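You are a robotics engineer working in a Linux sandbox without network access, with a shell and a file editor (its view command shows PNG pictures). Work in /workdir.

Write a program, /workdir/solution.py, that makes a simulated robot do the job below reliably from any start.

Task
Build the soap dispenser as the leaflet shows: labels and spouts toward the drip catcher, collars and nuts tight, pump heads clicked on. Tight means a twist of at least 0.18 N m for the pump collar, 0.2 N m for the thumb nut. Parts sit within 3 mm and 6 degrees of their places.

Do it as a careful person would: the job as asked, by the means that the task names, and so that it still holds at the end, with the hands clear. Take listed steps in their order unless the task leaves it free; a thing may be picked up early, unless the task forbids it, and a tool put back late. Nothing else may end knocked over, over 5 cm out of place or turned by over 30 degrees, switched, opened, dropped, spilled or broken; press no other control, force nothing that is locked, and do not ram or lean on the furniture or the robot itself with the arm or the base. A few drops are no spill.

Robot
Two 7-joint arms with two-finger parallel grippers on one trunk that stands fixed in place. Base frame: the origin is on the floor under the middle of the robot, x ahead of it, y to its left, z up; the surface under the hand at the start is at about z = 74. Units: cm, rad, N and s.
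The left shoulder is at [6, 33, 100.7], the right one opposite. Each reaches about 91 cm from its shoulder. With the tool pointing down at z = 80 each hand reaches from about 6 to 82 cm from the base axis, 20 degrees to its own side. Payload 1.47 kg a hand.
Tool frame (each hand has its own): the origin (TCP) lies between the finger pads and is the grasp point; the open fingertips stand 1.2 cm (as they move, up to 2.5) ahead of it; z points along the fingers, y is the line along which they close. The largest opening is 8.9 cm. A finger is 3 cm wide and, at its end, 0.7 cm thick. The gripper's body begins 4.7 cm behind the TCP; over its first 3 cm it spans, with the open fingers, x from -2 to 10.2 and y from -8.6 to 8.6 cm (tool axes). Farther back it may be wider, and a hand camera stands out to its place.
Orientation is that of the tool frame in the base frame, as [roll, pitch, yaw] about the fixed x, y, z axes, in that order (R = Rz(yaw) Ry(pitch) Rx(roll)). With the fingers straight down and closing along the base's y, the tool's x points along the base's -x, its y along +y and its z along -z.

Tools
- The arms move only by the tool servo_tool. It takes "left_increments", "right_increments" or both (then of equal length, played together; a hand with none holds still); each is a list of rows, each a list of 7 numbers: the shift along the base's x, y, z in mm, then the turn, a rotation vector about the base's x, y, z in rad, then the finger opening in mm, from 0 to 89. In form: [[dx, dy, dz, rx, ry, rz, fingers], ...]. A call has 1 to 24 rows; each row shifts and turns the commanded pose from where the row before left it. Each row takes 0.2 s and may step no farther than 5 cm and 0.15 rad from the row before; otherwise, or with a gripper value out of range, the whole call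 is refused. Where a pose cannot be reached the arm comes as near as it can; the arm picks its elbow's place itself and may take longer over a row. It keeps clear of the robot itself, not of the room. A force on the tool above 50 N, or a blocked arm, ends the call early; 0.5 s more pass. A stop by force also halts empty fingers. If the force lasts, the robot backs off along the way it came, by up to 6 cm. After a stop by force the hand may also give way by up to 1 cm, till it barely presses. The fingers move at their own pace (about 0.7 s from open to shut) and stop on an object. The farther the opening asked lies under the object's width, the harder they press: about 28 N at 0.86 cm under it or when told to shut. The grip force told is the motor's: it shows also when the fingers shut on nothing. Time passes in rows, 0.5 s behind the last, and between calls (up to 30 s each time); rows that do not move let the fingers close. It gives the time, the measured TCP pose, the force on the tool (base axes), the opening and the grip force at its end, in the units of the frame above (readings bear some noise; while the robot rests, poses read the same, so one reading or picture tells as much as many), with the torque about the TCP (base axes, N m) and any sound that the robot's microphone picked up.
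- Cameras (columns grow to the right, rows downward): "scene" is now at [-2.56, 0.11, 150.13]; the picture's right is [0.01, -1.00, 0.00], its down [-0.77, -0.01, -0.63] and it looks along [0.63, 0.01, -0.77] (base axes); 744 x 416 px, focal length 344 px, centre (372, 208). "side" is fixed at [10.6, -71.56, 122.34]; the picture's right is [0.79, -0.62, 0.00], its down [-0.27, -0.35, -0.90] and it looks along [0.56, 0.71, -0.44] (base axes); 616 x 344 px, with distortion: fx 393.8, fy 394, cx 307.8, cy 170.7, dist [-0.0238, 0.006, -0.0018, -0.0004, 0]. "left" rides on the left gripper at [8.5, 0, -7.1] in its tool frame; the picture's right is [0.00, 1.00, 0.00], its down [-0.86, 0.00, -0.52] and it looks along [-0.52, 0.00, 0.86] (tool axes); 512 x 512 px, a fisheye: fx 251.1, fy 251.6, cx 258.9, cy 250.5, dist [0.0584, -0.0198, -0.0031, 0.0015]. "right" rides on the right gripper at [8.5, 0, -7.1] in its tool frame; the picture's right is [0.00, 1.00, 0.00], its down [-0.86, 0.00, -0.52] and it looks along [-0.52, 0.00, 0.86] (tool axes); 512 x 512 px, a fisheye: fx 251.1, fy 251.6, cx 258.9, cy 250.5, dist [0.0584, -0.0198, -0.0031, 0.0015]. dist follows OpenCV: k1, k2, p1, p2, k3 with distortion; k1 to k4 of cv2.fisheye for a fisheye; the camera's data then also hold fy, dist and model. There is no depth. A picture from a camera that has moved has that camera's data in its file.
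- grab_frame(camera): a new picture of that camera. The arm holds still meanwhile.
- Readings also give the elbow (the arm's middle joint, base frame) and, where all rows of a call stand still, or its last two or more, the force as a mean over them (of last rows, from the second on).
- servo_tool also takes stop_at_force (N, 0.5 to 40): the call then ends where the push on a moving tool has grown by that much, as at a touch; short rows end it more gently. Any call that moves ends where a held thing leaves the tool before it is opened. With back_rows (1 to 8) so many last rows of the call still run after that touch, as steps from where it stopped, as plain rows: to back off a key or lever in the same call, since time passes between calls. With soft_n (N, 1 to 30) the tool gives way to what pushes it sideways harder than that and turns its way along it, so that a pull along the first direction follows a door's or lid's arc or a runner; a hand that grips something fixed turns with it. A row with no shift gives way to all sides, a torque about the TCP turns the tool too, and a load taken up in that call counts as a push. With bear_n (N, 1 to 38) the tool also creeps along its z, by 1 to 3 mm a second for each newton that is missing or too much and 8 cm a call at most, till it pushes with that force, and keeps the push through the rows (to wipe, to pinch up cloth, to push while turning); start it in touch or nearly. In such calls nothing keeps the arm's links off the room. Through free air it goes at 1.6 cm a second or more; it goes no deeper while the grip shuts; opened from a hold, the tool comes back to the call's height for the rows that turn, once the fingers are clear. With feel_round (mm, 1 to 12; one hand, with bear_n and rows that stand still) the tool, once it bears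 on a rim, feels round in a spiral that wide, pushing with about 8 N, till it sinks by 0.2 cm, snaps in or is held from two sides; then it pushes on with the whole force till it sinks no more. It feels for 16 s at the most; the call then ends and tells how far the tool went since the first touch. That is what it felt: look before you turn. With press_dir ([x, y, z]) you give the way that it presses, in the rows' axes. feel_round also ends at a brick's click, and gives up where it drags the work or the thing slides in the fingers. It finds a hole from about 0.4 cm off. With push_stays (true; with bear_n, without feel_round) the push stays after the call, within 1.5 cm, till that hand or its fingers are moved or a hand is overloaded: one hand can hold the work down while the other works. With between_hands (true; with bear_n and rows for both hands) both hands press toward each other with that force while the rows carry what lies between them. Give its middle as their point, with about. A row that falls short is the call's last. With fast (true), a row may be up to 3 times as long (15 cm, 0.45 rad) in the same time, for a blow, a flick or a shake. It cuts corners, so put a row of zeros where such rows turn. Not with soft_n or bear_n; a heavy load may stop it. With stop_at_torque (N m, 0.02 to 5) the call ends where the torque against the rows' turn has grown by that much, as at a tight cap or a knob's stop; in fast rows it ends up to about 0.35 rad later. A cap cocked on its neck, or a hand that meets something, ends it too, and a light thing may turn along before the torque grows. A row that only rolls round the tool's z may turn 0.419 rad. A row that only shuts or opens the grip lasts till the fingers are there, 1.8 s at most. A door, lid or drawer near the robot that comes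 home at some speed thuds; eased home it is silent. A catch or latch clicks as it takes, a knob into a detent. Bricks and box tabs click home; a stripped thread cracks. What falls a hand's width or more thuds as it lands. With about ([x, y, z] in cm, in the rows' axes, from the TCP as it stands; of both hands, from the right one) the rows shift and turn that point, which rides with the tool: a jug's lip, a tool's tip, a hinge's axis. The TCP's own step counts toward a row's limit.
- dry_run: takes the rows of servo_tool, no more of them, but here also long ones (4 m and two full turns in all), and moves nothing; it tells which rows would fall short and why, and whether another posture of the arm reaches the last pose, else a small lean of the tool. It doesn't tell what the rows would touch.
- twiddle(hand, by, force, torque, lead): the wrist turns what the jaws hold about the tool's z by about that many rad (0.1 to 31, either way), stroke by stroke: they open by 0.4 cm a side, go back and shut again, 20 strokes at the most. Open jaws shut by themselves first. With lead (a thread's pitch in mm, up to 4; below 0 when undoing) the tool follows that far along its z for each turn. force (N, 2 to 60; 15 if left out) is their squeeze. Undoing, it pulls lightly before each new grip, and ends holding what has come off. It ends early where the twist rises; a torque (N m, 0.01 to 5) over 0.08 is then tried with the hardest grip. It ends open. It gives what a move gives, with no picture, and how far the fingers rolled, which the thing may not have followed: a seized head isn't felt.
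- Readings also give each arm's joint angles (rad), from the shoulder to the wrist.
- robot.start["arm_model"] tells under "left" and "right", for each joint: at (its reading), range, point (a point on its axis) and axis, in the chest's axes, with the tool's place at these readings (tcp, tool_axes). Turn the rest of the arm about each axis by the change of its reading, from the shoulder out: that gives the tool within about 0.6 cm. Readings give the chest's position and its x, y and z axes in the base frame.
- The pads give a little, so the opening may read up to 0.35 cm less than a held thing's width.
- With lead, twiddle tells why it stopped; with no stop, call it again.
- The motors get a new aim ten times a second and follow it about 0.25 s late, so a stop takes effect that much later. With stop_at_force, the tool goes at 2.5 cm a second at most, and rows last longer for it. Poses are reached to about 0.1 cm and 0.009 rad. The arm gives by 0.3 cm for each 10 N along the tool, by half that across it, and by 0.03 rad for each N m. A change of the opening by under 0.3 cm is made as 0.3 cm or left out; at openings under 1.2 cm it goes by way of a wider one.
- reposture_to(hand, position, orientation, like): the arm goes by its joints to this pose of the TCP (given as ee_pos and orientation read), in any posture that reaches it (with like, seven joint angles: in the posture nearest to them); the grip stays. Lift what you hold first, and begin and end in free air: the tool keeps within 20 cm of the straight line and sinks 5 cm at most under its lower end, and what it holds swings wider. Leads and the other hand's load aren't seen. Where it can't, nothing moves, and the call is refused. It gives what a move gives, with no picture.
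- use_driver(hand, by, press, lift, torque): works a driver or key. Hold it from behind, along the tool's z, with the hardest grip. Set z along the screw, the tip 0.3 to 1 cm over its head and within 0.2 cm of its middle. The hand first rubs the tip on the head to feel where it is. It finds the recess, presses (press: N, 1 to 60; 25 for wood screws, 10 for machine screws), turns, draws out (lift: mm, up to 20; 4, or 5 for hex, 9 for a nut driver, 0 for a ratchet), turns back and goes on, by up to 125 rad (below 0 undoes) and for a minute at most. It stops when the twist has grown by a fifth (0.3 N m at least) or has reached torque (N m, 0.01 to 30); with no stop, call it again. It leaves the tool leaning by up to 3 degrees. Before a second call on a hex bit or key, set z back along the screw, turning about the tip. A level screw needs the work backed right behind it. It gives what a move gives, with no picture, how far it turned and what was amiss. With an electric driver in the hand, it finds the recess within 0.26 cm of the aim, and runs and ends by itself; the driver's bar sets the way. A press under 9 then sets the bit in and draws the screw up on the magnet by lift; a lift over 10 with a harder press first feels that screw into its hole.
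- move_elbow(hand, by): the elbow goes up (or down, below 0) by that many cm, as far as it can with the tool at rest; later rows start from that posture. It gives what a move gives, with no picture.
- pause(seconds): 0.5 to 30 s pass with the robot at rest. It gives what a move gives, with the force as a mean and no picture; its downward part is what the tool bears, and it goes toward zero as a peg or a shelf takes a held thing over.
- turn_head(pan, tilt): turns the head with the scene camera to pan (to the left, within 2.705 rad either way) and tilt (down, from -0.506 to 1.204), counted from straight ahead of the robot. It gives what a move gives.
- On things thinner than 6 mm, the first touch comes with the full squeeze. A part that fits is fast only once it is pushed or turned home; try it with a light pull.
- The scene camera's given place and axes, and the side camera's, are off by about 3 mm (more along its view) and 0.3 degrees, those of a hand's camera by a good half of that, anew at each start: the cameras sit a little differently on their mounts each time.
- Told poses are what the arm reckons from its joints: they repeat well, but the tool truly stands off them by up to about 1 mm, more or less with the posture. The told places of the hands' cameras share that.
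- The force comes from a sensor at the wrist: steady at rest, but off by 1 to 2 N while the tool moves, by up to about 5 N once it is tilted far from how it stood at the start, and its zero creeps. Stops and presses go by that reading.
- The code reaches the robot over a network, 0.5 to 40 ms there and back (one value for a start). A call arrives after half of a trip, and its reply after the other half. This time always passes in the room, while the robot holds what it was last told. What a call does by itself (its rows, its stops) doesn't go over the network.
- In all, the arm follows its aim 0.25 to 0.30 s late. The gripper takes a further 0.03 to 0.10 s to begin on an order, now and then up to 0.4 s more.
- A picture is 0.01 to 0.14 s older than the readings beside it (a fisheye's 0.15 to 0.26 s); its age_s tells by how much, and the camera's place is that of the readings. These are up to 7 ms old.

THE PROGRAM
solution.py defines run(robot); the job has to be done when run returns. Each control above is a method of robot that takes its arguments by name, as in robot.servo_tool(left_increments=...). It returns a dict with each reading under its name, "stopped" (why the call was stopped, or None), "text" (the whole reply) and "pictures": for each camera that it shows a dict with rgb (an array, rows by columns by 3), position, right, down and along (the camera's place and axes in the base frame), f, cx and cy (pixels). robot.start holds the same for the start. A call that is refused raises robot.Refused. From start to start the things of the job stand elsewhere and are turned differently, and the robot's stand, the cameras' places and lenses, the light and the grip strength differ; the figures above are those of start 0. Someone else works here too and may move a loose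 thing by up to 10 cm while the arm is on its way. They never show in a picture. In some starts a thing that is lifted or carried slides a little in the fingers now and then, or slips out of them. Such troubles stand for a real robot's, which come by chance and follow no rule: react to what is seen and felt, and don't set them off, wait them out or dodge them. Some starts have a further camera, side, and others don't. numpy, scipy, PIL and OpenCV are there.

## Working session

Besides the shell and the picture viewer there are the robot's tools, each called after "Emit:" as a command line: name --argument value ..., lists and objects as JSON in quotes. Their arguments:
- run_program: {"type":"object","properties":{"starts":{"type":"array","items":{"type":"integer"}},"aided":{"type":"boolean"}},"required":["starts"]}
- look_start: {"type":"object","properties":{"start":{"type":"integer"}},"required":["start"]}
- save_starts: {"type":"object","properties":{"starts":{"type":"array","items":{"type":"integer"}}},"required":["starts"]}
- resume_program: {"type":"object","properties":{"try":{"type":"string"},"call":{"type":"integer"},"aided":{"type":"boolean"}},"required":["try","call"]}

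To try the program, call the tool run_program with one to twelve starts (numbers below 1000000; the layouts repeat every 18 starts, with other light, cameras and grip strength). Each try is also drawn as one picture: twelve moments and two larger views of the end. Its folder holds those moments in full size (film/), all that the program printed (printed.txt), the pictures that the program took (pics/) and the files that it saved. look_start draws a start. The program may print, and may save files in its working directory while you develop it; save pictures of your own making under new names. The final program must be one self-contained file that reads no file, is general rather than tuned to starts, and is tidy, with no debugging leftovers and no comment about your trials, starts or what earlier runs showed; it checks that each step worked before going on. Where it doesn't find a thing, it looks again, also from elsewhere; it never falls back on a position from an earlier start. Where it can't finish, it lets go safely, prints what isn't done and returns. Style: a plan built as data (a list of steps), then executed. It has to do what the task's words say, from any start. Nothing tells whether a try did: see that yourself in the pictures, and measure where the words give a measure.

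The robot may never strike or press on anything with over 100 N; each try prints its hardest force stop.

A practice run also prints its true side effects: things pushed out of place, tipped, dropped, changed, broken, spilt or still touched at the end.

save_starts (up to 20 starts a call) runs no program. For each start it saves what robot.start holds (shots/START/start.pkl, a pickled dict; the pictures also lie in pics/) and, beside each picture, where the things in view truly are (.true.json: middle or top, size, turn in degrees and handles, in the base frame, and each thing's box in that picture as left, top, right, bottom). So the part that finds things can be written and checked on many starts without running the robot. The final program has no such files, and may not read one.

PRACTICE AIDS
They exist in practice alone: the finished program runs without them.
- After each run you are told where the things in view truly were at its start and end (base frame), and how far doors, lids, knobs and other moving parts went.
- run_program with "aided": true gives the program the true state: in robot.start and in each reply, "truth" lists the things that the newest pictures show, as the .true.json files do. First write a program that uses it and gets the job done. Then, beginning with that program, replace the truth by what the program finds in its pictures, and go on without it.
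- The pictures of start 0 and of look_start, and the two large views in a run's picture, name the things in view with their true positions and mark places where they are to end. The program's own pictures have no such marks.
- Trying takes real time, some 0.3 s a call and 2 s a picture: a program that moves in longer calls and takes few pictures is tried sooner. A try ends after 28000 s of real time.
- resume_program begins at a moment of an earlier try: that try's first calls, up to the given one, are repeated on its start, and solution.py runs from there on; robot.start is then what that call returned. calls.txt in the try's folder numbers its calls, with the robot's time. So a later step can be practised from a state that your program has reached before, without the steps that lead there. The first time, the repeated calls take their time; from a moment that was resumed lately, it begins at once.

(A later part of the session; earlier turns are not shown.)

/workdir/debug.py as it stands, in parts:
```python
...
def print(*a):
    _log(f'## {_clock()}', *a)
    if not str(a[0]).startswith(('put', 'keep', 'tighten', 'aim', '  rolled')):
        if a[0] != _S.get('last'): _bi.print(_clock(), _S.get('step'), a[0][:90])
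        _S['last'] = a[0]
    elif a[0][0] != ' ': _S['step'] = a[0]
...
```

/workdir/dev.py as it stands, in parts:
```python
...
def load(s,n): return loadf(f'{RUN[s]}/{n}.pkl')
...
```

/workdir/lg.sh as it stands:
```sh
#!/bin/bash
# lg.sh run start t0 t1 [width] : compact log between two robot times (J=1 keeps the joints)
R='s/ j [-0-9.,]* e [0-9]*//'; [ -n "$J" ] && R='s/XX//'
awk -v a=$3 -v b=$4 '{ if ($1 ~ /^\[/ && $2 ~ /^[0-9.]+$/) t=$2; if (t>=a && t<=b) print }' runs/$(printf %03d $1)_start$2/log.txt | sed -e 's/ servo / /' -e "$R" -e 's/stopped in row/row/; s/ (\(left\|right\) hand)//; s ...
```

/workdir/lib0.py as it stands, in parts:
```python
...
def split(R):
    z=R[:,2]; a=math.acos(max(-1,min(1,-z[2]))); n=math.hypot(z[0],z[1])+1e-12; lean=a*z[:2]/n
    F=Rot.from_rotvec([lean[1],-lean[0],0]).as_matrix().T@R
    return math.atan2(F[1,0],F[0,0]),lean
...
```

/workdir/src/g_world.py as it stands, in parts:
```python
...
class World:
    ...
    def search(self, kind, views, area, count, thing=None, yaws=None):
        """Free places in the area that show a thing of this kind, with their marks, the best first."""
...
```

```bash
cd /workdir && ./lg.sh 23 3 1264 1290 165 | sed -n 1,22p; python - <<'EOF'
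import re,glob
for d in sorted(glob.glob('/workdir/runs/023_start*')):
    L=open(d+'/log.txt').read().split('\n'); out=[]
    for i,l in enumerate(L):
        if 'confirm pump head' in l:
            m=re.search(r'm([\d.]+) .*-> \(.* y(-?[\d.]+) t.*TRUE.* y(-?[\d.]+) t(\d+)',l)
            if m: out.append('m%s %s/%s t%s'%m.groups())
    print(d.split('start')[1],' | '.join(out))
EOF
```

```text
1264.5 r n3  p 50.77,-28.64,77.53 a 17.7,4.9,-0.1 F 0.2,0.7,-0.2 w 2.39
  look v112 right
   pin pump head True m0.55 s0.51 (50.89,-28.60,74.40 y-2.5 t0.0) TRUE [48.8, -28.5] z[74.4, 76.5] y-2.0 t0
1266.9 r n9  p 50.8,-28.62,84.51 a 17.7,5,-0.1 F 0.3,0.8,-0.3 w 2.39
1271.9 r n22  p 61.56,3.76,95.24 a 20.1,4.9,-0.2 F 0.2,0.6,-0.2 w 2.39
  look v113 right
   sinking HEAD -0.09
   held pump head  (61.68,3.80,92.11 y-0.1 t0.1) TRUE [59.5, 3.9] z[92.1, 94.2] y-4.0 t1
1274.5 r n9  p 64.97,4.96,95.21 a 20.1,4.9,-0.2 F 0.1,0.7,-0.1 w 2.39
1277.6 r n17 stop=5 p 65.02,4.99,92.94 a 20.1,4.9,-0.2 F 0.4,0.6,0.6 w 2.37 row 13: TOUCH
   lower over 0.31 goal [64.98  4.96 92.63]
1279.4 r n6 bear=22 p 65.13,5.03,91.91 a 20,5.7,0.1 F -2.6,-1.5,15.5 w 2.37 heard: snap
1281.4 r n3  p 65.18,5.03,91.87 a 20,5.6,0.1 F 0.3,0.7,0 w 3.96
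1284.0 r n10  p 65.01,4.97,97.47 a 20,5.2,0.1 F 0.3,0.6,-0.3 w 3.96
  look v114 right
   confirm pump head m0.50 s1.00 (65.02,5.01,88.95 y-0.1 t0.0) -> (65.00,5.01,88.95 y1.6 t0.0) TRUE [63.1, 5.3] z[88.9, 91.2] y-8.0 t1
   base m0.42 s0.35 (65.03,5.04,74.00 y0.2 t0.0)
## 1284.0 aim the spout of the conditioner head
## 1284.0 put the body wash head in place
   plan pump head 0.1s 0.7 r True (65.01,-1.99,89.50 y-0.1 t0.0) [-5.  0.  0.] -0
1288.5 r n17  p 51.14,-15.97,84.38 a -4.7,0.2,0 F 0.3,0.7,-0.2 w 3.96
  look v115 right
0 m0.77 0.1/0.0 t0 | m0.79 0.2/0.0 t1 | m0.76 -0.3/0.0 t0
11 m0.78 0.5/0.0 t1 | m0.80 0.3/0.0 t1 | m0.78 0.6/0.0 t1
12 m0.74 0.5/1.0 t1 | m0.79 2.3/2.0 t1 | m0.83 -0.5/0.0 t1
13 m0.86 0.3/0.0 t1 | m0.78 -0.3/0.0 t1 | m0.78 -0.1/0.0 t1
14 m0.82 -0.3/0.0 t1 | m0.74 -0.5/0.0 t0 | m0.77 -1.0/-1.0 t1
2 
3 m0.69 5.1/5.0 t2 | m0.81 -0.1/0.0 t2 | m0.50 1.6/-8.0 t1 | m0.73 0.2/0.0 t1
4 m0.76 -0.6/-1.0 t1 | m0.78 -0.9/-1.0 t1 | m0.79 0.2/0.0 t1
5 m0.75 1.0/1.0 t2 | m0.78 1.5/2.0 t2 | m0.77 -0.1/0.0 t0
6 m0.81 0.1/0.0 t0 | m0.80 0.1/0.0 t0 | m0.72 -0.0/0.0 t0
7 m0.80 -0.1/0.0 t1 | m0.75 -0.0/0.0 t1 | m0.75 0.4/1.0 t1
8 m0.72 0.9/0.0 t1 | m0.79 0.5/0.0 t1 | m0.74 0.3/0.0 t1
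```

```bash
cd /workdir && ./lg.sh 23 11 285 400 165 | grep -v -e '^  look' -e '   base' | cut -c1-140 | head -75
```

```text
285.3 l n9  p 44.91,8.21,92.95 a -90.3,-0.1,0 F -0.1,0.1,-2.7 w 2.4
289.9 l n20  p 58.14,3.1,90.75 a -0.4,-0.3,-0 F -0.1,0,-2.4 w 2.4
   sinking BODY_WASH 0.10
   held body wash  (58.04,3.12,78.77 y-0.2 t0.2) TRUE [58.0, 3.0] z[78.8, 89.8] y0.0 t0
292.7 l n10  p 65.27,3.18,90.8 a 0,0,-0.4 F -0.2,0.2,-2.5 w 2.4
294.4 l n19 stop=5 p 65.23,3.16,88.98 a 0,-0.1,-0.4 F -0.6,-0.3,-2.5 w 2.4 row 6: TOUCH
   lower over 1.80 goal [65.25  3.16 87.18]
295.8 l n4 stop=5 p 65.42,3.18,89.59 a -0.5,0,0.1 F -0.2,0.2,-2.5 w 2.4
297.0 l n16 stop=5 p 65.44,3.14,89 a -0.5,-0.1,0.2 F 0,0.6,-3 w 2.4 row 3: TOUCH
   lower over 1.82 goal [65.42  3.16 87.18]
298.4 l n4 stop=5 p 65.1,3.22,89.69 a 0,0,-0.4 F 0.1,0,-2.5 w 2.4
299.7 l n16 stop=5 p 65.06,3.22,89.05 a 0,-0.1,-0.3 F -0.2,0,-2.2 w 2.4 row 4: TOUCH
   lower over 1.87 goal [65.08  3.16 87.18]
301.1 l n4 stop=5 p 65.3,3.34,89.67 a -0,-0.2,0.2 F 0.1,0.1,-2.6 w 2.4
302.4 l n16 stop=5 p 65.28,3.19,88.98 a -0,-0.1,0 F 0.3,-0.6,-2.5 w 2.4 row 4: TOUCH
   lower over 1.80 goal [65.25  3.33 87.18]
303.8 l n4 stop=5 p 65.27,3.14,89.65 a -0.5,-0.2,0 F 0,0.2,-2.3 w 2.4
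305.2 l n16 stop=5 p 65.27,3.11,88.92 a -0.5,-0.2,0.1 F 0.3,0.3,-1.7 w 2.4 row 4: TOUCH
   lower over 1.74 goal [65.25  2.99 87.18]
306.6 l n4 stop=5 p 65.34,3.24,89.49 a -0,-0.2,0.1 F 0,0.2,-2.3 w 2.4
307.9 l n16 stop=5 p 65.42,3.21,88.87 a -0,-0.1,0 F 0.6,-0.4,-1.7 w 2.4 row 4: TOUCH
   lower over 1.69 goal [65.37  3.28 87.18]
309.3 l n4 stop=5 p 65.04,3.08,89.51 a 0,-0.2,-0.1 F 0,0.1,-2.2 w 2.4
310.6 l n16 stop=5 p 65.14,3.11,88.86 a 0,-0.2,-0.1 F 0.4,0.3,-1.2 w 2.4 row 4: TOUCH
   lower over 1.68 goal [65.13  3.04 87.18]
311.9 l n4 stop=5 p 65,3.28,89.5 a -0.5,-0.2,-0.1 F 0.2,0.2,-2.5 w 2.4
313.2 l n16 stop=5 p 65.05,3.21,88.86 a -0.5,-0.1,-0.1 F 0.7,-0.2,-1.1 w 2.4 row 4: TOUCH
   lower over 1.68 goal [65.13  3.28 87.18]
314.6 l n4 stop=5 p 65.38,3.12,89.47 a 0,-0.2,-0.2 F -0.3,0,-2.5 w 2.4
315.9 l n16 stop=5 p 65.37,3.11,88.78 a -0.1,-0.2,-0.2 F 0.3,0.2,-1.4 w 2.4 row 4: TOUCH
   lower over 1.60 goal [65.37  3.04 87.18]
317.5 l n5  p 65.39,3.11,90.75 a 0,-0.2,-0.2 F -0.1,0.1,-2.4 w 2.4
320.1 l n10  p 58.16,3.16,90.81 a 0,-0.2,-0.3 F 0,0,-2.4 w 2.4
   sinking BODY_WASH 0.26
   held body wash SLID (58.08,3.12,78.57 y0.2 t0.2) TRUE [57.4, 3.0] z[78.5, 90.3] y0.0 t10
322.9 l n10  p 65.28,3.13,91.03 a -0,0.2,-0.2 F -0.1,0.1,-2.2 w 2.4
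324.9 l n19 stop=5 p 65.3,3.15,88.8 a -0.5,0.1,-0.2 F 0.3,-0.1,-1.5 w 2.4 row 8: TOUCH
   lower over 1.36 goal [65.25  3.16 87.44]
   sinking BODY_WASH -0.03
   held body wash  (65.27,3.14,76.56 y-0.4 t0.2) TRUE [64.5, 3.0] z[76.5, 88.3] y-1.0 t9
326.4 l n4 stop=5 p 65.49,3.15,89.39 a 0.1,0,-0.1 F 0,0.1,-2.3 w 2.4
327.7 l n15 stop=5 p 65.53,3.15,88.76 a 0.1,-0,0 F 0.2,0,-1.7 w 2.4 row 4: TOUCH
   lower over 1.32 goal [65.57  3.16 87.44]
329.2 l n4 stop=5 p 64.89,3.21,89.3 a 0,-0.3,-0.1 F 0,0.1,-2.3 w 2.4
330.4 l n15 stop=5 p 64.93,3.21,88.86 a 0,-0.4,-0.1 F -0.1,-0.2,-1.6 w 2.4 row 4: TOUCH
   lower over 1.42 goal [64.93  3.16 87.44]
331.8 l n4 stop=5 p 65.22,3.43,89.43 a -0.5,-0.3,-0.1 F -0.2,0.1,-2.4 w 2.4
333.1 l n16 stop=5 p 65.27,3.36,88.81 a -0.5,-0.4,-0.7 F 0.2,-1.4,-0.6 w 2.4 row 4: TOUCH
   lower over 1.37 goal [65.25  3.48 87.44]
334.5 l n4 stop=5 p 65.21,2.95,89.38 a 0,0.1,0.6 F 0.1,0.1,-2.4 w 2.4
335.7 l n15 stop=5 p 65.26,3.01,88.82 a 0,0.1,0.7 F 0.3,0.6,-1.6 w 2.4 row 3: TOUCH
   lower over 1.38 goal [65.25  2.84 87.44]
337.1 l n4 stop=5 p 65.44,3.28,89.43 a -0,0.1,-0.1 F 0,0.2,-2.3 w 2.4
338.4 l n15 stop=5 p 65.5,3.23,88.79 a -0,0.1,-0.1 F 0,-0.2,-1.3 w 2.4 row 4: TOUCH
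   lower over 1.35 goal [65.48  3.39 87.44]
339.8 l n4 stop=5 p 65,3.03,89.37 a -0.5,-0.3,-0.1 F 0.2,1.3,-1.4 w 2.4
340.9 l n15 stop=5 p 64.91,2.97,89.44 a -0.6,0,-0.3 F -0.4,-0.5,-1.1 w 2.4 row 3: TOUCH
   lower over 2.00 goal [65.02  2.94 87.44]
342.3 l n4 stop=5 p 65.04,3.44,89.98 a 0,-0.5,-0.2 F 0,0.1,-2.5 w 2.4
343.7 l n17 stop=5 p 65.07,3.34,88.85 a 0,-0.6,-0.5 F 0.4,-2,-1.4 w 2.4 row 5: TOUCH
   lower over 1.41 goal [65.02  3.39 87.44]
345.1 l n4 stop=5 p 65.47,3.03,89.39 a 0.1,0.2,0.2 F 0,0,-2.5 w 2.4
346.5 l n16 stop=5 p 65.5,3.09,88.78 a 0.1,0.3,0.2 F 0.6,0.5,-1.4 w 2.4 row 4: TOUCH
   lower over 1.34 goal [65.48  2.94 87.44]
348.1 l n5  p 65.43,3.06,90.97 a 0.1,0.2,0.2 F 0,0.1,-2.5 w 2.4
## 348.1   again: the body wash doesn't go down to its seat
349.0 l n2 stop=8 p 65.47,3.06,91.54 a 0.1,0.3,0.2 F 0,0.4,-2.6 w 2.4
354.2 l n23  p 44.94,15.11,93.22 a -90.2,-0.2,-0.2 F 0,-0.1,-2.4 w 2.4
   sinking BODY_WASH -0.06
   held body wash  (44.93,15.20,80.98 y-90.0 t0.2) TRUE [44.9, 15.8] z[80.9, 92.7] y-90.0 t10
356.9 l n10  p 44.86,8.16,93.29 a -90.7,-0.3,0.3 F 0.1,0.2,-2.4 w 2.4
362.0 l n24 stop=5 p 44.88,8.16,86.26 a -90.2,-0.3,0.2 F 0.1,0,-2.2 w 2.4 row 23: TOUCH
   lower over 0.02 goal [44.87  8.21 86.24]
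363.3 l n3  p 44.88,8.16,86.26 a -90.2,-0.3,0.2 F 0.1,0.1,0.4 w 4.4
365.9 l n10  p 44.83,8.16,93.27 a -90.1,-0.2,0.2 F 0.3,-0.1,0.3 w 4.4
```

```bash
cd /workdir && cat > aim.py <<'EOF'
import re,glob,sys,pickle,numpy as np,collections
FIX=pickle.load(open('fixed.pkl','rb')); R=collections.defaultdict(list)
num=r'(-?[\d.]+)'
for run in sys.argv[1:]:
  for d in sorted(glob.glob(f'runs/{int(run):03d}_start*')):
    s=int(d.split('start')[1]); L=open(d+'/log.txt').read().split('\n'); B=FIX[s%18]['base'][:2,3]; B=np.round(B/5)*5; p=None; pend=None
    for l in L:
        m=re.search(rf'calibrate \({num},{num},\S+ y{num}',l)
        if m: est=np.array(m.groups()[:2],float); eyaw=np.radians(float(m.group(3)))
        m=re.search(rf' ([lr]) \w+ n\d+ .*p {num},{num},{num} a',l)
        if m: p=np.array(m.groups()[1:3],float); hand=m.group(1)
        m=re.search(rf'held (.*?) (?:SLID)? ?\({num},{num},.*TRUE \[{num}, {num}\].* y{num} t',l)
        if m and pend is None:
            g=m.groups(); e=np.array(g[1:3],float); t=np.array(g[3:5],float)
            if 'head' in g[0]: a=np.radians(float(g[5])); t=t+2*np.array([np.cos(a),np.sin(a)])
            pend=(g[0].strip(),e-p,t-p,hand)
        if l.startswith('   pin'): pend=None
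        m=re.search(rf'lower over {num} goal \[ *{num} +{num}',l)
        if m and pend:
            goal=np.array(m.groups()[1:],float); name,e,t,hand=pend; pend=False
            offs=np.array([(-6.1,0)] if 'catch' in name else [(0,-12.5),(0,12.5)] if 'nut' in name else [(0,0)] if 'bar' in name else [(0,-7),(0,0),(0,7)])
            off=offs[np.linalg.norm(goal+e-B-offs,axis=1).argmin()]
            if np.linalg.norm(goal+e-B-off)>1: continue
            shift=goal+e-(est+off+eyaw*np.array([-off[1],off[0]])); err=goal+t-B-off
            R['bottle' if name in('shampoo','conditioner','body wash') else name].append((s,hand,*err,*shift,*(t-e),*(est-B),float(m.group(1))))
for k,v in R.items():
    A=np.array([x[2:] for x in v]); n=lambda E:f'mean {E.mean(0).round(2)} rms {np.sqrt((E**2).mean(0)).round(2)} max {np.linalg.norm(E,axis=1).max():.2f}'
    print(f'{k:12} n{len(A)} err {n(A[:,:2])} | unshifted {n(A[:,:2]-A[:,2:4])} | half {n(A[:,:2]-A[:,2:4]/2)}\n{"":16} held {n(A[:,4:6])} | base {n(A[:,6:8])} shift {n(A[:,2:4])}')
    for x in v:
        if x[-1]>0.55 or np.hypot(*x[2:4])>0.24: print('     ',x[0],x[1],np.round(x[2:],2))
EOF
python aim.py 23
```

```text
drip catcher n11 err mean [0.01 0.05] rms [0.05 0.09] max 0.22 | unshifted mean [-0.01  0.06] rms [0.06 0.08] max 0.17 | half mean [-0.    0.05] rms [0.05 0.08] max 0.19
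                 held mean [-0.02  0.02] rms [0.06 0.06] max 0.15 | base mean [0.01 0.04] rms [0.07 0.05] max 0.16 shift mean [ 0.02 -0.01] rms [0.06 0.04] max 0.11
bottle       n34 err mean [-0.01  0.01] rms [0.08 0.08] max 0.25 | unshifted mean [-0.03  0.  ] rms [0.09 0.08] max 0.21 | half mean [-0.02  0.01] rms [0.08 0.07] max 0.22
                 held mean [-0.04 -0.04] rms [0.07 0.09] max 0.29 | base mean [0.01 0.04] rms [0.07 0.06] max 0.16 shift mean [0.02 0.01] rms [0.06 0.08] max 0.21
      11 l [ 0.11  0.01  0.04  0.07 -0.06 -0.16  0.13  0.1   1.79]
      11 l [ 0.11  0.06  0.02  0.08 -0.04 -0.12  0.13  0.1   1.8 ]
      12 l [-0.01 -0.02  0.1   0.01 -0.11 -0.04  0.    0.01  1.82]
      6 l [-0.13 -0.21 -0.04 -0.12 -0.03 -0.09 -0.07  0.    1.69]
      8 l [ 0.1   0.1   0.06  0.08 -0.06 -0.02  0.09  0.04  1.7 ]
pump tube    n33 err mean [-0.    0.02] rms [0.06 0.08] max 0.17 | unshifted mean [-0.02  0.03] rms [0.05 0.09] max 0.19 | half mean [-0.01  0.03] rms [0.05 0.08] max 0.17
                 held mean [-0.03 -0.01] rms [0.07 0.09] max 0.19 | base mean [0.01 0.04] rms [0.07 0.05] max 0.16 shift mean [ 0.02 -0.  ] rms [0.06 0.07] max 0.16
pump collar  n33 err mean [0.08 0.06] rms [0.1  0.09] max 0.34 | unshifted mean [0.03 0.05] rms [0.05 0.09] max 0.22 | half mean [0.05 0.05] rms [0.07 0.09] max 0.28
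                 held mean [0.01 0.01] rms [0.08 0.08] max 0.22 | base mean [0.01 0.04] rms [0.07 0.05] max 0.16 shift mean [0.05 0.01] rms [0.07 0.06] max 0.16
      0 r [ 0.08  0.09  0.02  0.01  0.11  0.06 -0.05  0.02  0.82]
      0 r [-0.03  0.08 -0.02 -0.02  0.05  0.08 -0.05  0.02  0.77]
      11 r [ 0.15  0.12  0.11 -0.06 -0.09  0.08  0.13  0.1   0.81]
      13 r [ 0.2  -0.02  0.09  0.02  0.1  -0.07  0.    0.03  0.78]
      13 r [ 0.07  0.04  0.09 -0.01 -0.01  0.02  0.    0.03  0.8 ]
      14 l [ 0.04 -0.03  0.07  0.02 -0.06 -0.1   0.03  0.05  0.8 ]
      3 r [ 0.07  0.07 -0.02  0.01  0.07  0.05  0.02  0.01  0.83]
      3 l [ 0.05  0.02  0.08 -0.08 -0.04  0.09  0.02  0.01  0.64]
      4 r [ 0.12  0.1   0.02 -0.02  0.1   0.14  0.   -0.02  0.82]
      4 r [ 0.11  0.08  0.06 -0.02  0.06  0.12  0.   -0.02  0.89]
      5 r [ 0.01  0.15 -0.01  0.02  0.13  0.02 -0.11  0.11  0.85]
      5 r [ 0.16  0.3   0.06  0.11  0.2   0.08 -0.11  0.11  0.86]
      6 r [ 0.16  0.04  0.16  0.03  0.06  0.01 -0.07  0.    0.77]
      6 r [ 0.03 -0.01  0.1   0.03  0.01 -0.04 -0.07  0.    0.73]
      7 r [ 0.04  0.06  0.02  0.03 -0.06 -0.03  0.08  0.06  0.78]
      8 l [ 0.09 -0.02  0.05  0.13 -0.06 -0.19  0.09  0.04  0.83]
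lock bar     n11 err mean [-0.    0.05] rms [0.07 0.09] max 0.18 | unshifted mean [-0.02  0.05] rms [0.09 0.1 ] max 0.18 | half mean [-0.01  0.05] rms [0.08 0.09] max 0.18
                 held mean [-0.04  0.01] rms [0.07 0.08] max 0.16 | base mean [0.01 0.04] rms [0.07 0.05] max 0.16 shift mean [0.02 0.  ] rms [0.04 0.02] max 0.07
      3 l [ 0.1   0.12 -0.02 -0.02  0.1   0.13  0.02  0.01  2.12]
thumb nut    n22 err mean [0.02 0.05] rms [0.06 0.07] max 0.19 | unshifted mean [0.02 0.06] rms [0.07 0.08] max 0.22 | half mean [0.02 0.06] rms [0.07 0.07] max 0.20
                 held mean [0.01 0.02] rms [0.06 0.06] max 0.16 | base mean [0.01 0.04] rms [0.07 0.05] max 0.16 shift mean [ 0.   -0.01] rms [0.03 0.03] max 0.07
pump head    n33 err mean [-0.04  0.04] rms [0.08 0.07] max 0.22 | unshifted mean [-0.08  0.02] rms [0.1  0.07] max 0.20 | half mean [-0.06  0.03] rms [0.08 0.06] max 0.19
                 held mean [-0.09 -0.01] rms [0.13 0.07] max 0.27 | base mean [0.01 0.04] rms [0.07 0.05] max 0.16 shift mean [0.03 0.01] rms [0.06 0.07] max 0.15
```

```bash
cd /workdir && ./lg.sh 23 12 490 520 165 | grep -v -e '   base' | cut -c1-150 | head -22; echo; ./lg.sh 23 6 110 200 165 | grep -v -e '   base' -e ' n[0-9]* .* w [24]' | cut -c1-130 | head -34; ./lg.sh 23 2 112 130 150 | head -14
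```

```text
490.1 r n21  p 41.97,-45.98,105.99 a 0.4,14.8,-0.4 F 0.3,0.1,0.1 w 8.84
496.2 l n24  p 54.8,-18.53,89.73 a -90.1,5,-0 F 0.4,-0.5,-0.1 w 4.48
497.7 l n5  p 54.8,-18.53,84.37 a -90.1,5,-0 F 0.5,-0.5,0.1 w 4.48
  look v073 left
   pin pump collar True m0.72 s1.00 (54.91,-18.55,74.40 y0.0 t0.0) TRUE [54.8, -18.5] z[74.4, 76.1] y179.0 t0
499.5 l n5  p 54.96,-18.55,83.35 a -90.1,5,-0 F 0.4,-0.6,0.1 w 4.48
502.9 l n18 stop=6 p 55,-18.51,78.57 a -90.1,5,-0.1 F 0.4,0,1 w 4.48 row 14: TOUCH
   lower over 1.29 goal [ 54.91 -18.51  77.28]
## 502.9   again: the fingers met something on the way down
505.6 l n10  p 54.97,-18.49,85.55 a -90.1,5,-0 F 0.3,-0.4,0.1 w 4.48
510.9 l n24  p 43.12,40.31,105.97 a -8,14.3,-0.2 F 0.5,-0.7,-0.3 w 4.48
512.5 l n5  p 42.03,45.91,105.92 a -0.1,15,0.1 F 0.2,-0.4,0 w 4.48
516.2 r n16  p 47.56,-20.17,97.43 a 17.3,19.7,-0.3 F 0.3,-0.1,0.3 w 8.84
  look v074 right
   refind pump collar True  0s (51.83,-18.92,74.40 y0.0 t0.0) TRUE [51.8, -18.9] z[74.4, 76.1] y179.0 t0
   plan pump collar 0.4s 1.2 l True (70.00,7.01,85.60 y0.0 t0.0) [-30.  10.  -0.] -30
   plan pump collar 0.1s 1.5 r True (70.00,7.01,85.60 y30.0 t0.0) [ 0. 15.  0.] 30
   plan pump collar 0.2s 1.5 l True (70.00,7.01,85.60 y-15.0 t0.0) [-15.  15.   0.] -30

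  look v014 left
   pin drip catcher True m0.95 s0.83 (36.33,0.38,74.00 y22.1 t0.0) TRUE [36.4, 0.4] z[74.0, 75.6] y22.0 t0
   lower over 0.02 goal [34.6  -0.32 77.25]
  look v015 left
   pin drip catcher True m0.84 s0.86 (36.33,0.36,74.00 y22.2 t0.0) TRUE [36.4, 0.4] z[74.0, 75.6] y22.0 t0
118.8 l n3  p 34.61,-0.29,77.36 a -68,-0,0.2 F 0.4,-0.6,2.3 w 0.32
  look v016 left
   pin drip catcher True m0.81 s0.56 (36.26,0.35,74.00 y22.1 t0.0) TRUE [36.3, 0.4] z[74.0, 75.7] y22.0 t1
121.2 l n9  p 34.6,-0.31,84.2 a -68,-0,-0 F 0.3,-0.2,-0.3 w 0.28
124.9 l n15  p 56.86,-5.95,81.56 a -90,-0.2,4.9 F 0.3,0.1,0 w 0.28
  look v017 left
   sinking CATCHER -0.05
   held drip catcher  (58.81,-5.96,78.21 y0.1 t0.3) TRUE [58.9, -5.9] z[78.2, 79.9] y0.0 t0
129.3 l n18  p 56.9,-9.94,81.57 a -90,-0.1,4.5 F 0.3,0,-0.1 w 0.28
133.1 l n18 stop=5 p 57,-10.07,78.5 a -90,0,4.6 F 0.1,0.4,0.9 w 0.28 row 16: TOUCH
   lower over -0.06 goal [ 56.94 -10.01  78.56]
  look v018 left
   confirm drip catcher m0.92 s0.73 (58.83,-10.00,75.20 y-0.1 t0.0) -> (58.92,-10.13,75.20 y-0.0 t0.0) TRUE [59.0, -10.0] z[75.2, 
## 137.1 put the shampoo bottle in place
146.2 l n3  p 69.84,15.54,89.63 a -15.7,30,0.1 F 0.4,-0.2,0.4 w 8.88
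  look v019 left
   label shampoo False (90.30,11.18,74.00 y33.7 t0.0) TRUE [90.5, 11.3] z[74.0, 85.0] y124.0 t0
149.1 l n11  p 72.65,3.28,89.56 a -24.1,29.9,0.1 F 0.3,0,0.6 w 8.88
  look v020 left
   label shampoo False (90.30,11.18,74.00 y33.7 t0.0) TRUE [90.5, 11.3] z[74.0, 85.0] y124.0 t0
152.5 l n13  p 76.99,25.76,89.58 a -6,30,0.2 F 0.3,-0.1,0.3 w 8.88
  look v021 left
   label shampoo False (90.30,11.18,74.00 y33.7 t0.0) TRUE [90.5, 11.3] z[74.0, 85.0] y124.0 t0
155.6 l n12  p 70.04,9.17,89.62 a -20.3,30.1,0.1 F 0.4,0,0.4 w 8.88
  look v022 left
   label shampoo False (90.30,11.18,74.00 y33.7 t0.0) TRUE [90.5, 11.3] z[74.0, 85.0] y124.0 t0
158.6 l n11  p 72.4,21.33,89.59 a -10,30.1,0.2 F 0.5,-0.2,0.2 w 8.88
  look v023 left
   label shampoo False (90.30,11.18,74.00 y33.7 t0.0) TRUE [90.5, 11.3] z[74.0, 85.0] y124.0 t0
112.0 l n5  p 41.99,3.02,83.23 a -78.9,0.2,0 F 0,0.2,0.1 w 2.48
115.9 l n17 stop=6 p 42.04,3.01,77.24 a -78.9,0.2,-0.1 F 0.2,0.3,-0.1 w 2.48
   lower over -0.01 goal [41.95  3.03 77.25]
  look v015 left
   pin drip catcher True m0.83 s0.85 (43.86,3.44,74.00 y10.9 t0.0) TRUE [43.8, 3.5] z[74.0, 75.6] y11.0 t0
117.3 l n3  p 42.06,3.01,77.31 a -79.4,0.2,0.1 F 0.6,0.2,2.1 w 0.32
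  look v016 left
   pin drip catcher True m0.80 s0.55 (43.90,3.40,74.00 y10.7 t0.0) TRUE [43.8, 3.4] z[74.0, 75.7] y11.0 t1
119.7 l n9  p 42.01,3.02,84.27 a -79.4,0.2,-0.1 F -0.1,0.1,-0.3 w 0.28
121.8 l n12  p 56.87,3.93,82.73 a -90.1,-0,4.7 F 0.3,-0.2,0 w 0.0 row 9: the held thing left the tool
## 121.8   again: it slipped out of the fingers
123.2 l n3  p 56.85,3.93,82.71 a -90.1,-0,4.7 F 0.2,-0.1,0 w 1.48
128.3 l n23  p 52.88,6.21,96.96 a -29.6,25.2,-0 F 0.2,0.2,0.3 w 1.48
130.0 l n3  p 52.88,6.21,96.96 a -29.6,25.2,-0 F -0.1,-0.1,0.5 w 8.88
```

```bash
cd /workdir && python - <<'EOF'
import re,glob
for d in sorted(glob.glob('runs/0[12][0-9]_start*')):
    try: L=open(d+'/log.txt').read().split('\n')
    except: continue
    for i,l in enumerate(L):
        if 'left the tool' in l and l.startswith('['):
            j=max(k for k in range(i) if L[k].startswith('   pin')); name=L[j].split(' True')[0][7:]
            g=max(k for k in range(j) if re.match(r'\[\d+\] [\d.]+ ',L[k])); f=lambda s:(float(s.split()[1]),[float(x) for x in re.search(r' p (\S+)',s).group(1).split(',')])
            t0,p0=f(L[g]); t1,p1=f(l); calls=sum(1 for k in range(g+1,i+1) if re.match(r'\[\d+\] [\d.]+ ',L[k]))
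            nxt=[x for x in L[i:i+25] if 'refind' in x][:1]
            print(d[5:],name,f'dt {t1-t0:.1f} call {calls} from {p0} at {p1}',re.search(r'TRUE.*',nxt[0]).group(0) if nxt and 'TRUE' in nxt[0] else '')
EOF
```

```text
016_start2 drip catcher dt 2.1 call 1 from [41.96, 3.05, 77.3] at [41.98, 3.11, 84.22] TRUE [39.0, 2.1] z[74.0, 75.6] y16.0 t0
016_start3 shampoo dt 1.8 call 1 from [81.49, 29.33, 86.32] at [81.47, 29.36, 93.43] TRUE [88.0, 33.6] z[74.0, 79.4] y-50.0 t90
016_start7 lock bar dt 1.5 call 1 from [63.62, 36.36, 76.6] at [63.6, 36.37, 82.86] TRUE [64.0, 26.3] z[74.0, 74.9] y2.0 t0
017_start2 conditioner dt 1.5 call 1 from [74.66, 3.67, 86.42] at [74.65, 3.71, 92.46] 
017_start3 lock bar dt 1.8 call 1 from [57.58, 38.26, 76.42] at [57.6, 38.2, 83.46] 
020_start7 shampoo dt 4.6 call 2 from [45.04, 52.86, 86.18] at [48.61, 41.04, 93.2] TRUE [47.5, 44.6] z[74.0, 85.0] y176.0 t0
020_start7 shampoo dt 1.8 call 1 from [47.53, 44.61, 86.12] at [47.58, 44.66, 93.22] TRUE [54.3, 44.5] z[74.0, 79.4] y179.0 t90
022_start7 shampoo dt 9.2 call 3 from [75.35, 30.69, 86.32] at [59.92, 52.93, 89.38] TRUE [64.3, 47.8] z[74.0, 79.4] y-64.0 t90
023_start12 drip catcher dt 7.3 call 3 from [48.35, 1.36, 77.35] at [51.89, 3.59, 81.57] TRUE [55.0, 4.0] z[74.0, 75.6] y-180.0 t0
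023_start12 conditioner dt 1.6 call 1 from [75.21, 28.78, 86.21] at [75.26, 28.84, 91.95] TRUE [74.9, 28.5] z[74.0, 85.0] y-151.0 t0
023_start12 conditioner dt 4.6 call 2 from [74.94, 28.5, 86.2] at [53.77, 27.11, 93.21] TRUE [47.6, 30.2] z[74.0, 79.4] y83.0 t90
023_start2 drip catcher dt 4.5 call 2 from [42.06, 3.01, 77.31] at [56.87, 3.93, 82.73] TRUE [58.8, 4.0] z[75.4, 77.5] y2.0 t1
023_start3 thumb nut dt 8.2 call 2 from [56.58, -34.81, 77.48] at [52.19, 13.5, 93.45] TRUE [52.4, 14.7] z[74.0, 75.4] y125.0 t0
023_start7 shampoo dt 3.8 call 2 from [75.34, 30.63, 86.3] at [67.76, 30.62, 93.25] TRUE [76.7, 28.6] z[74.0, 79.4] y161.0 t90
```

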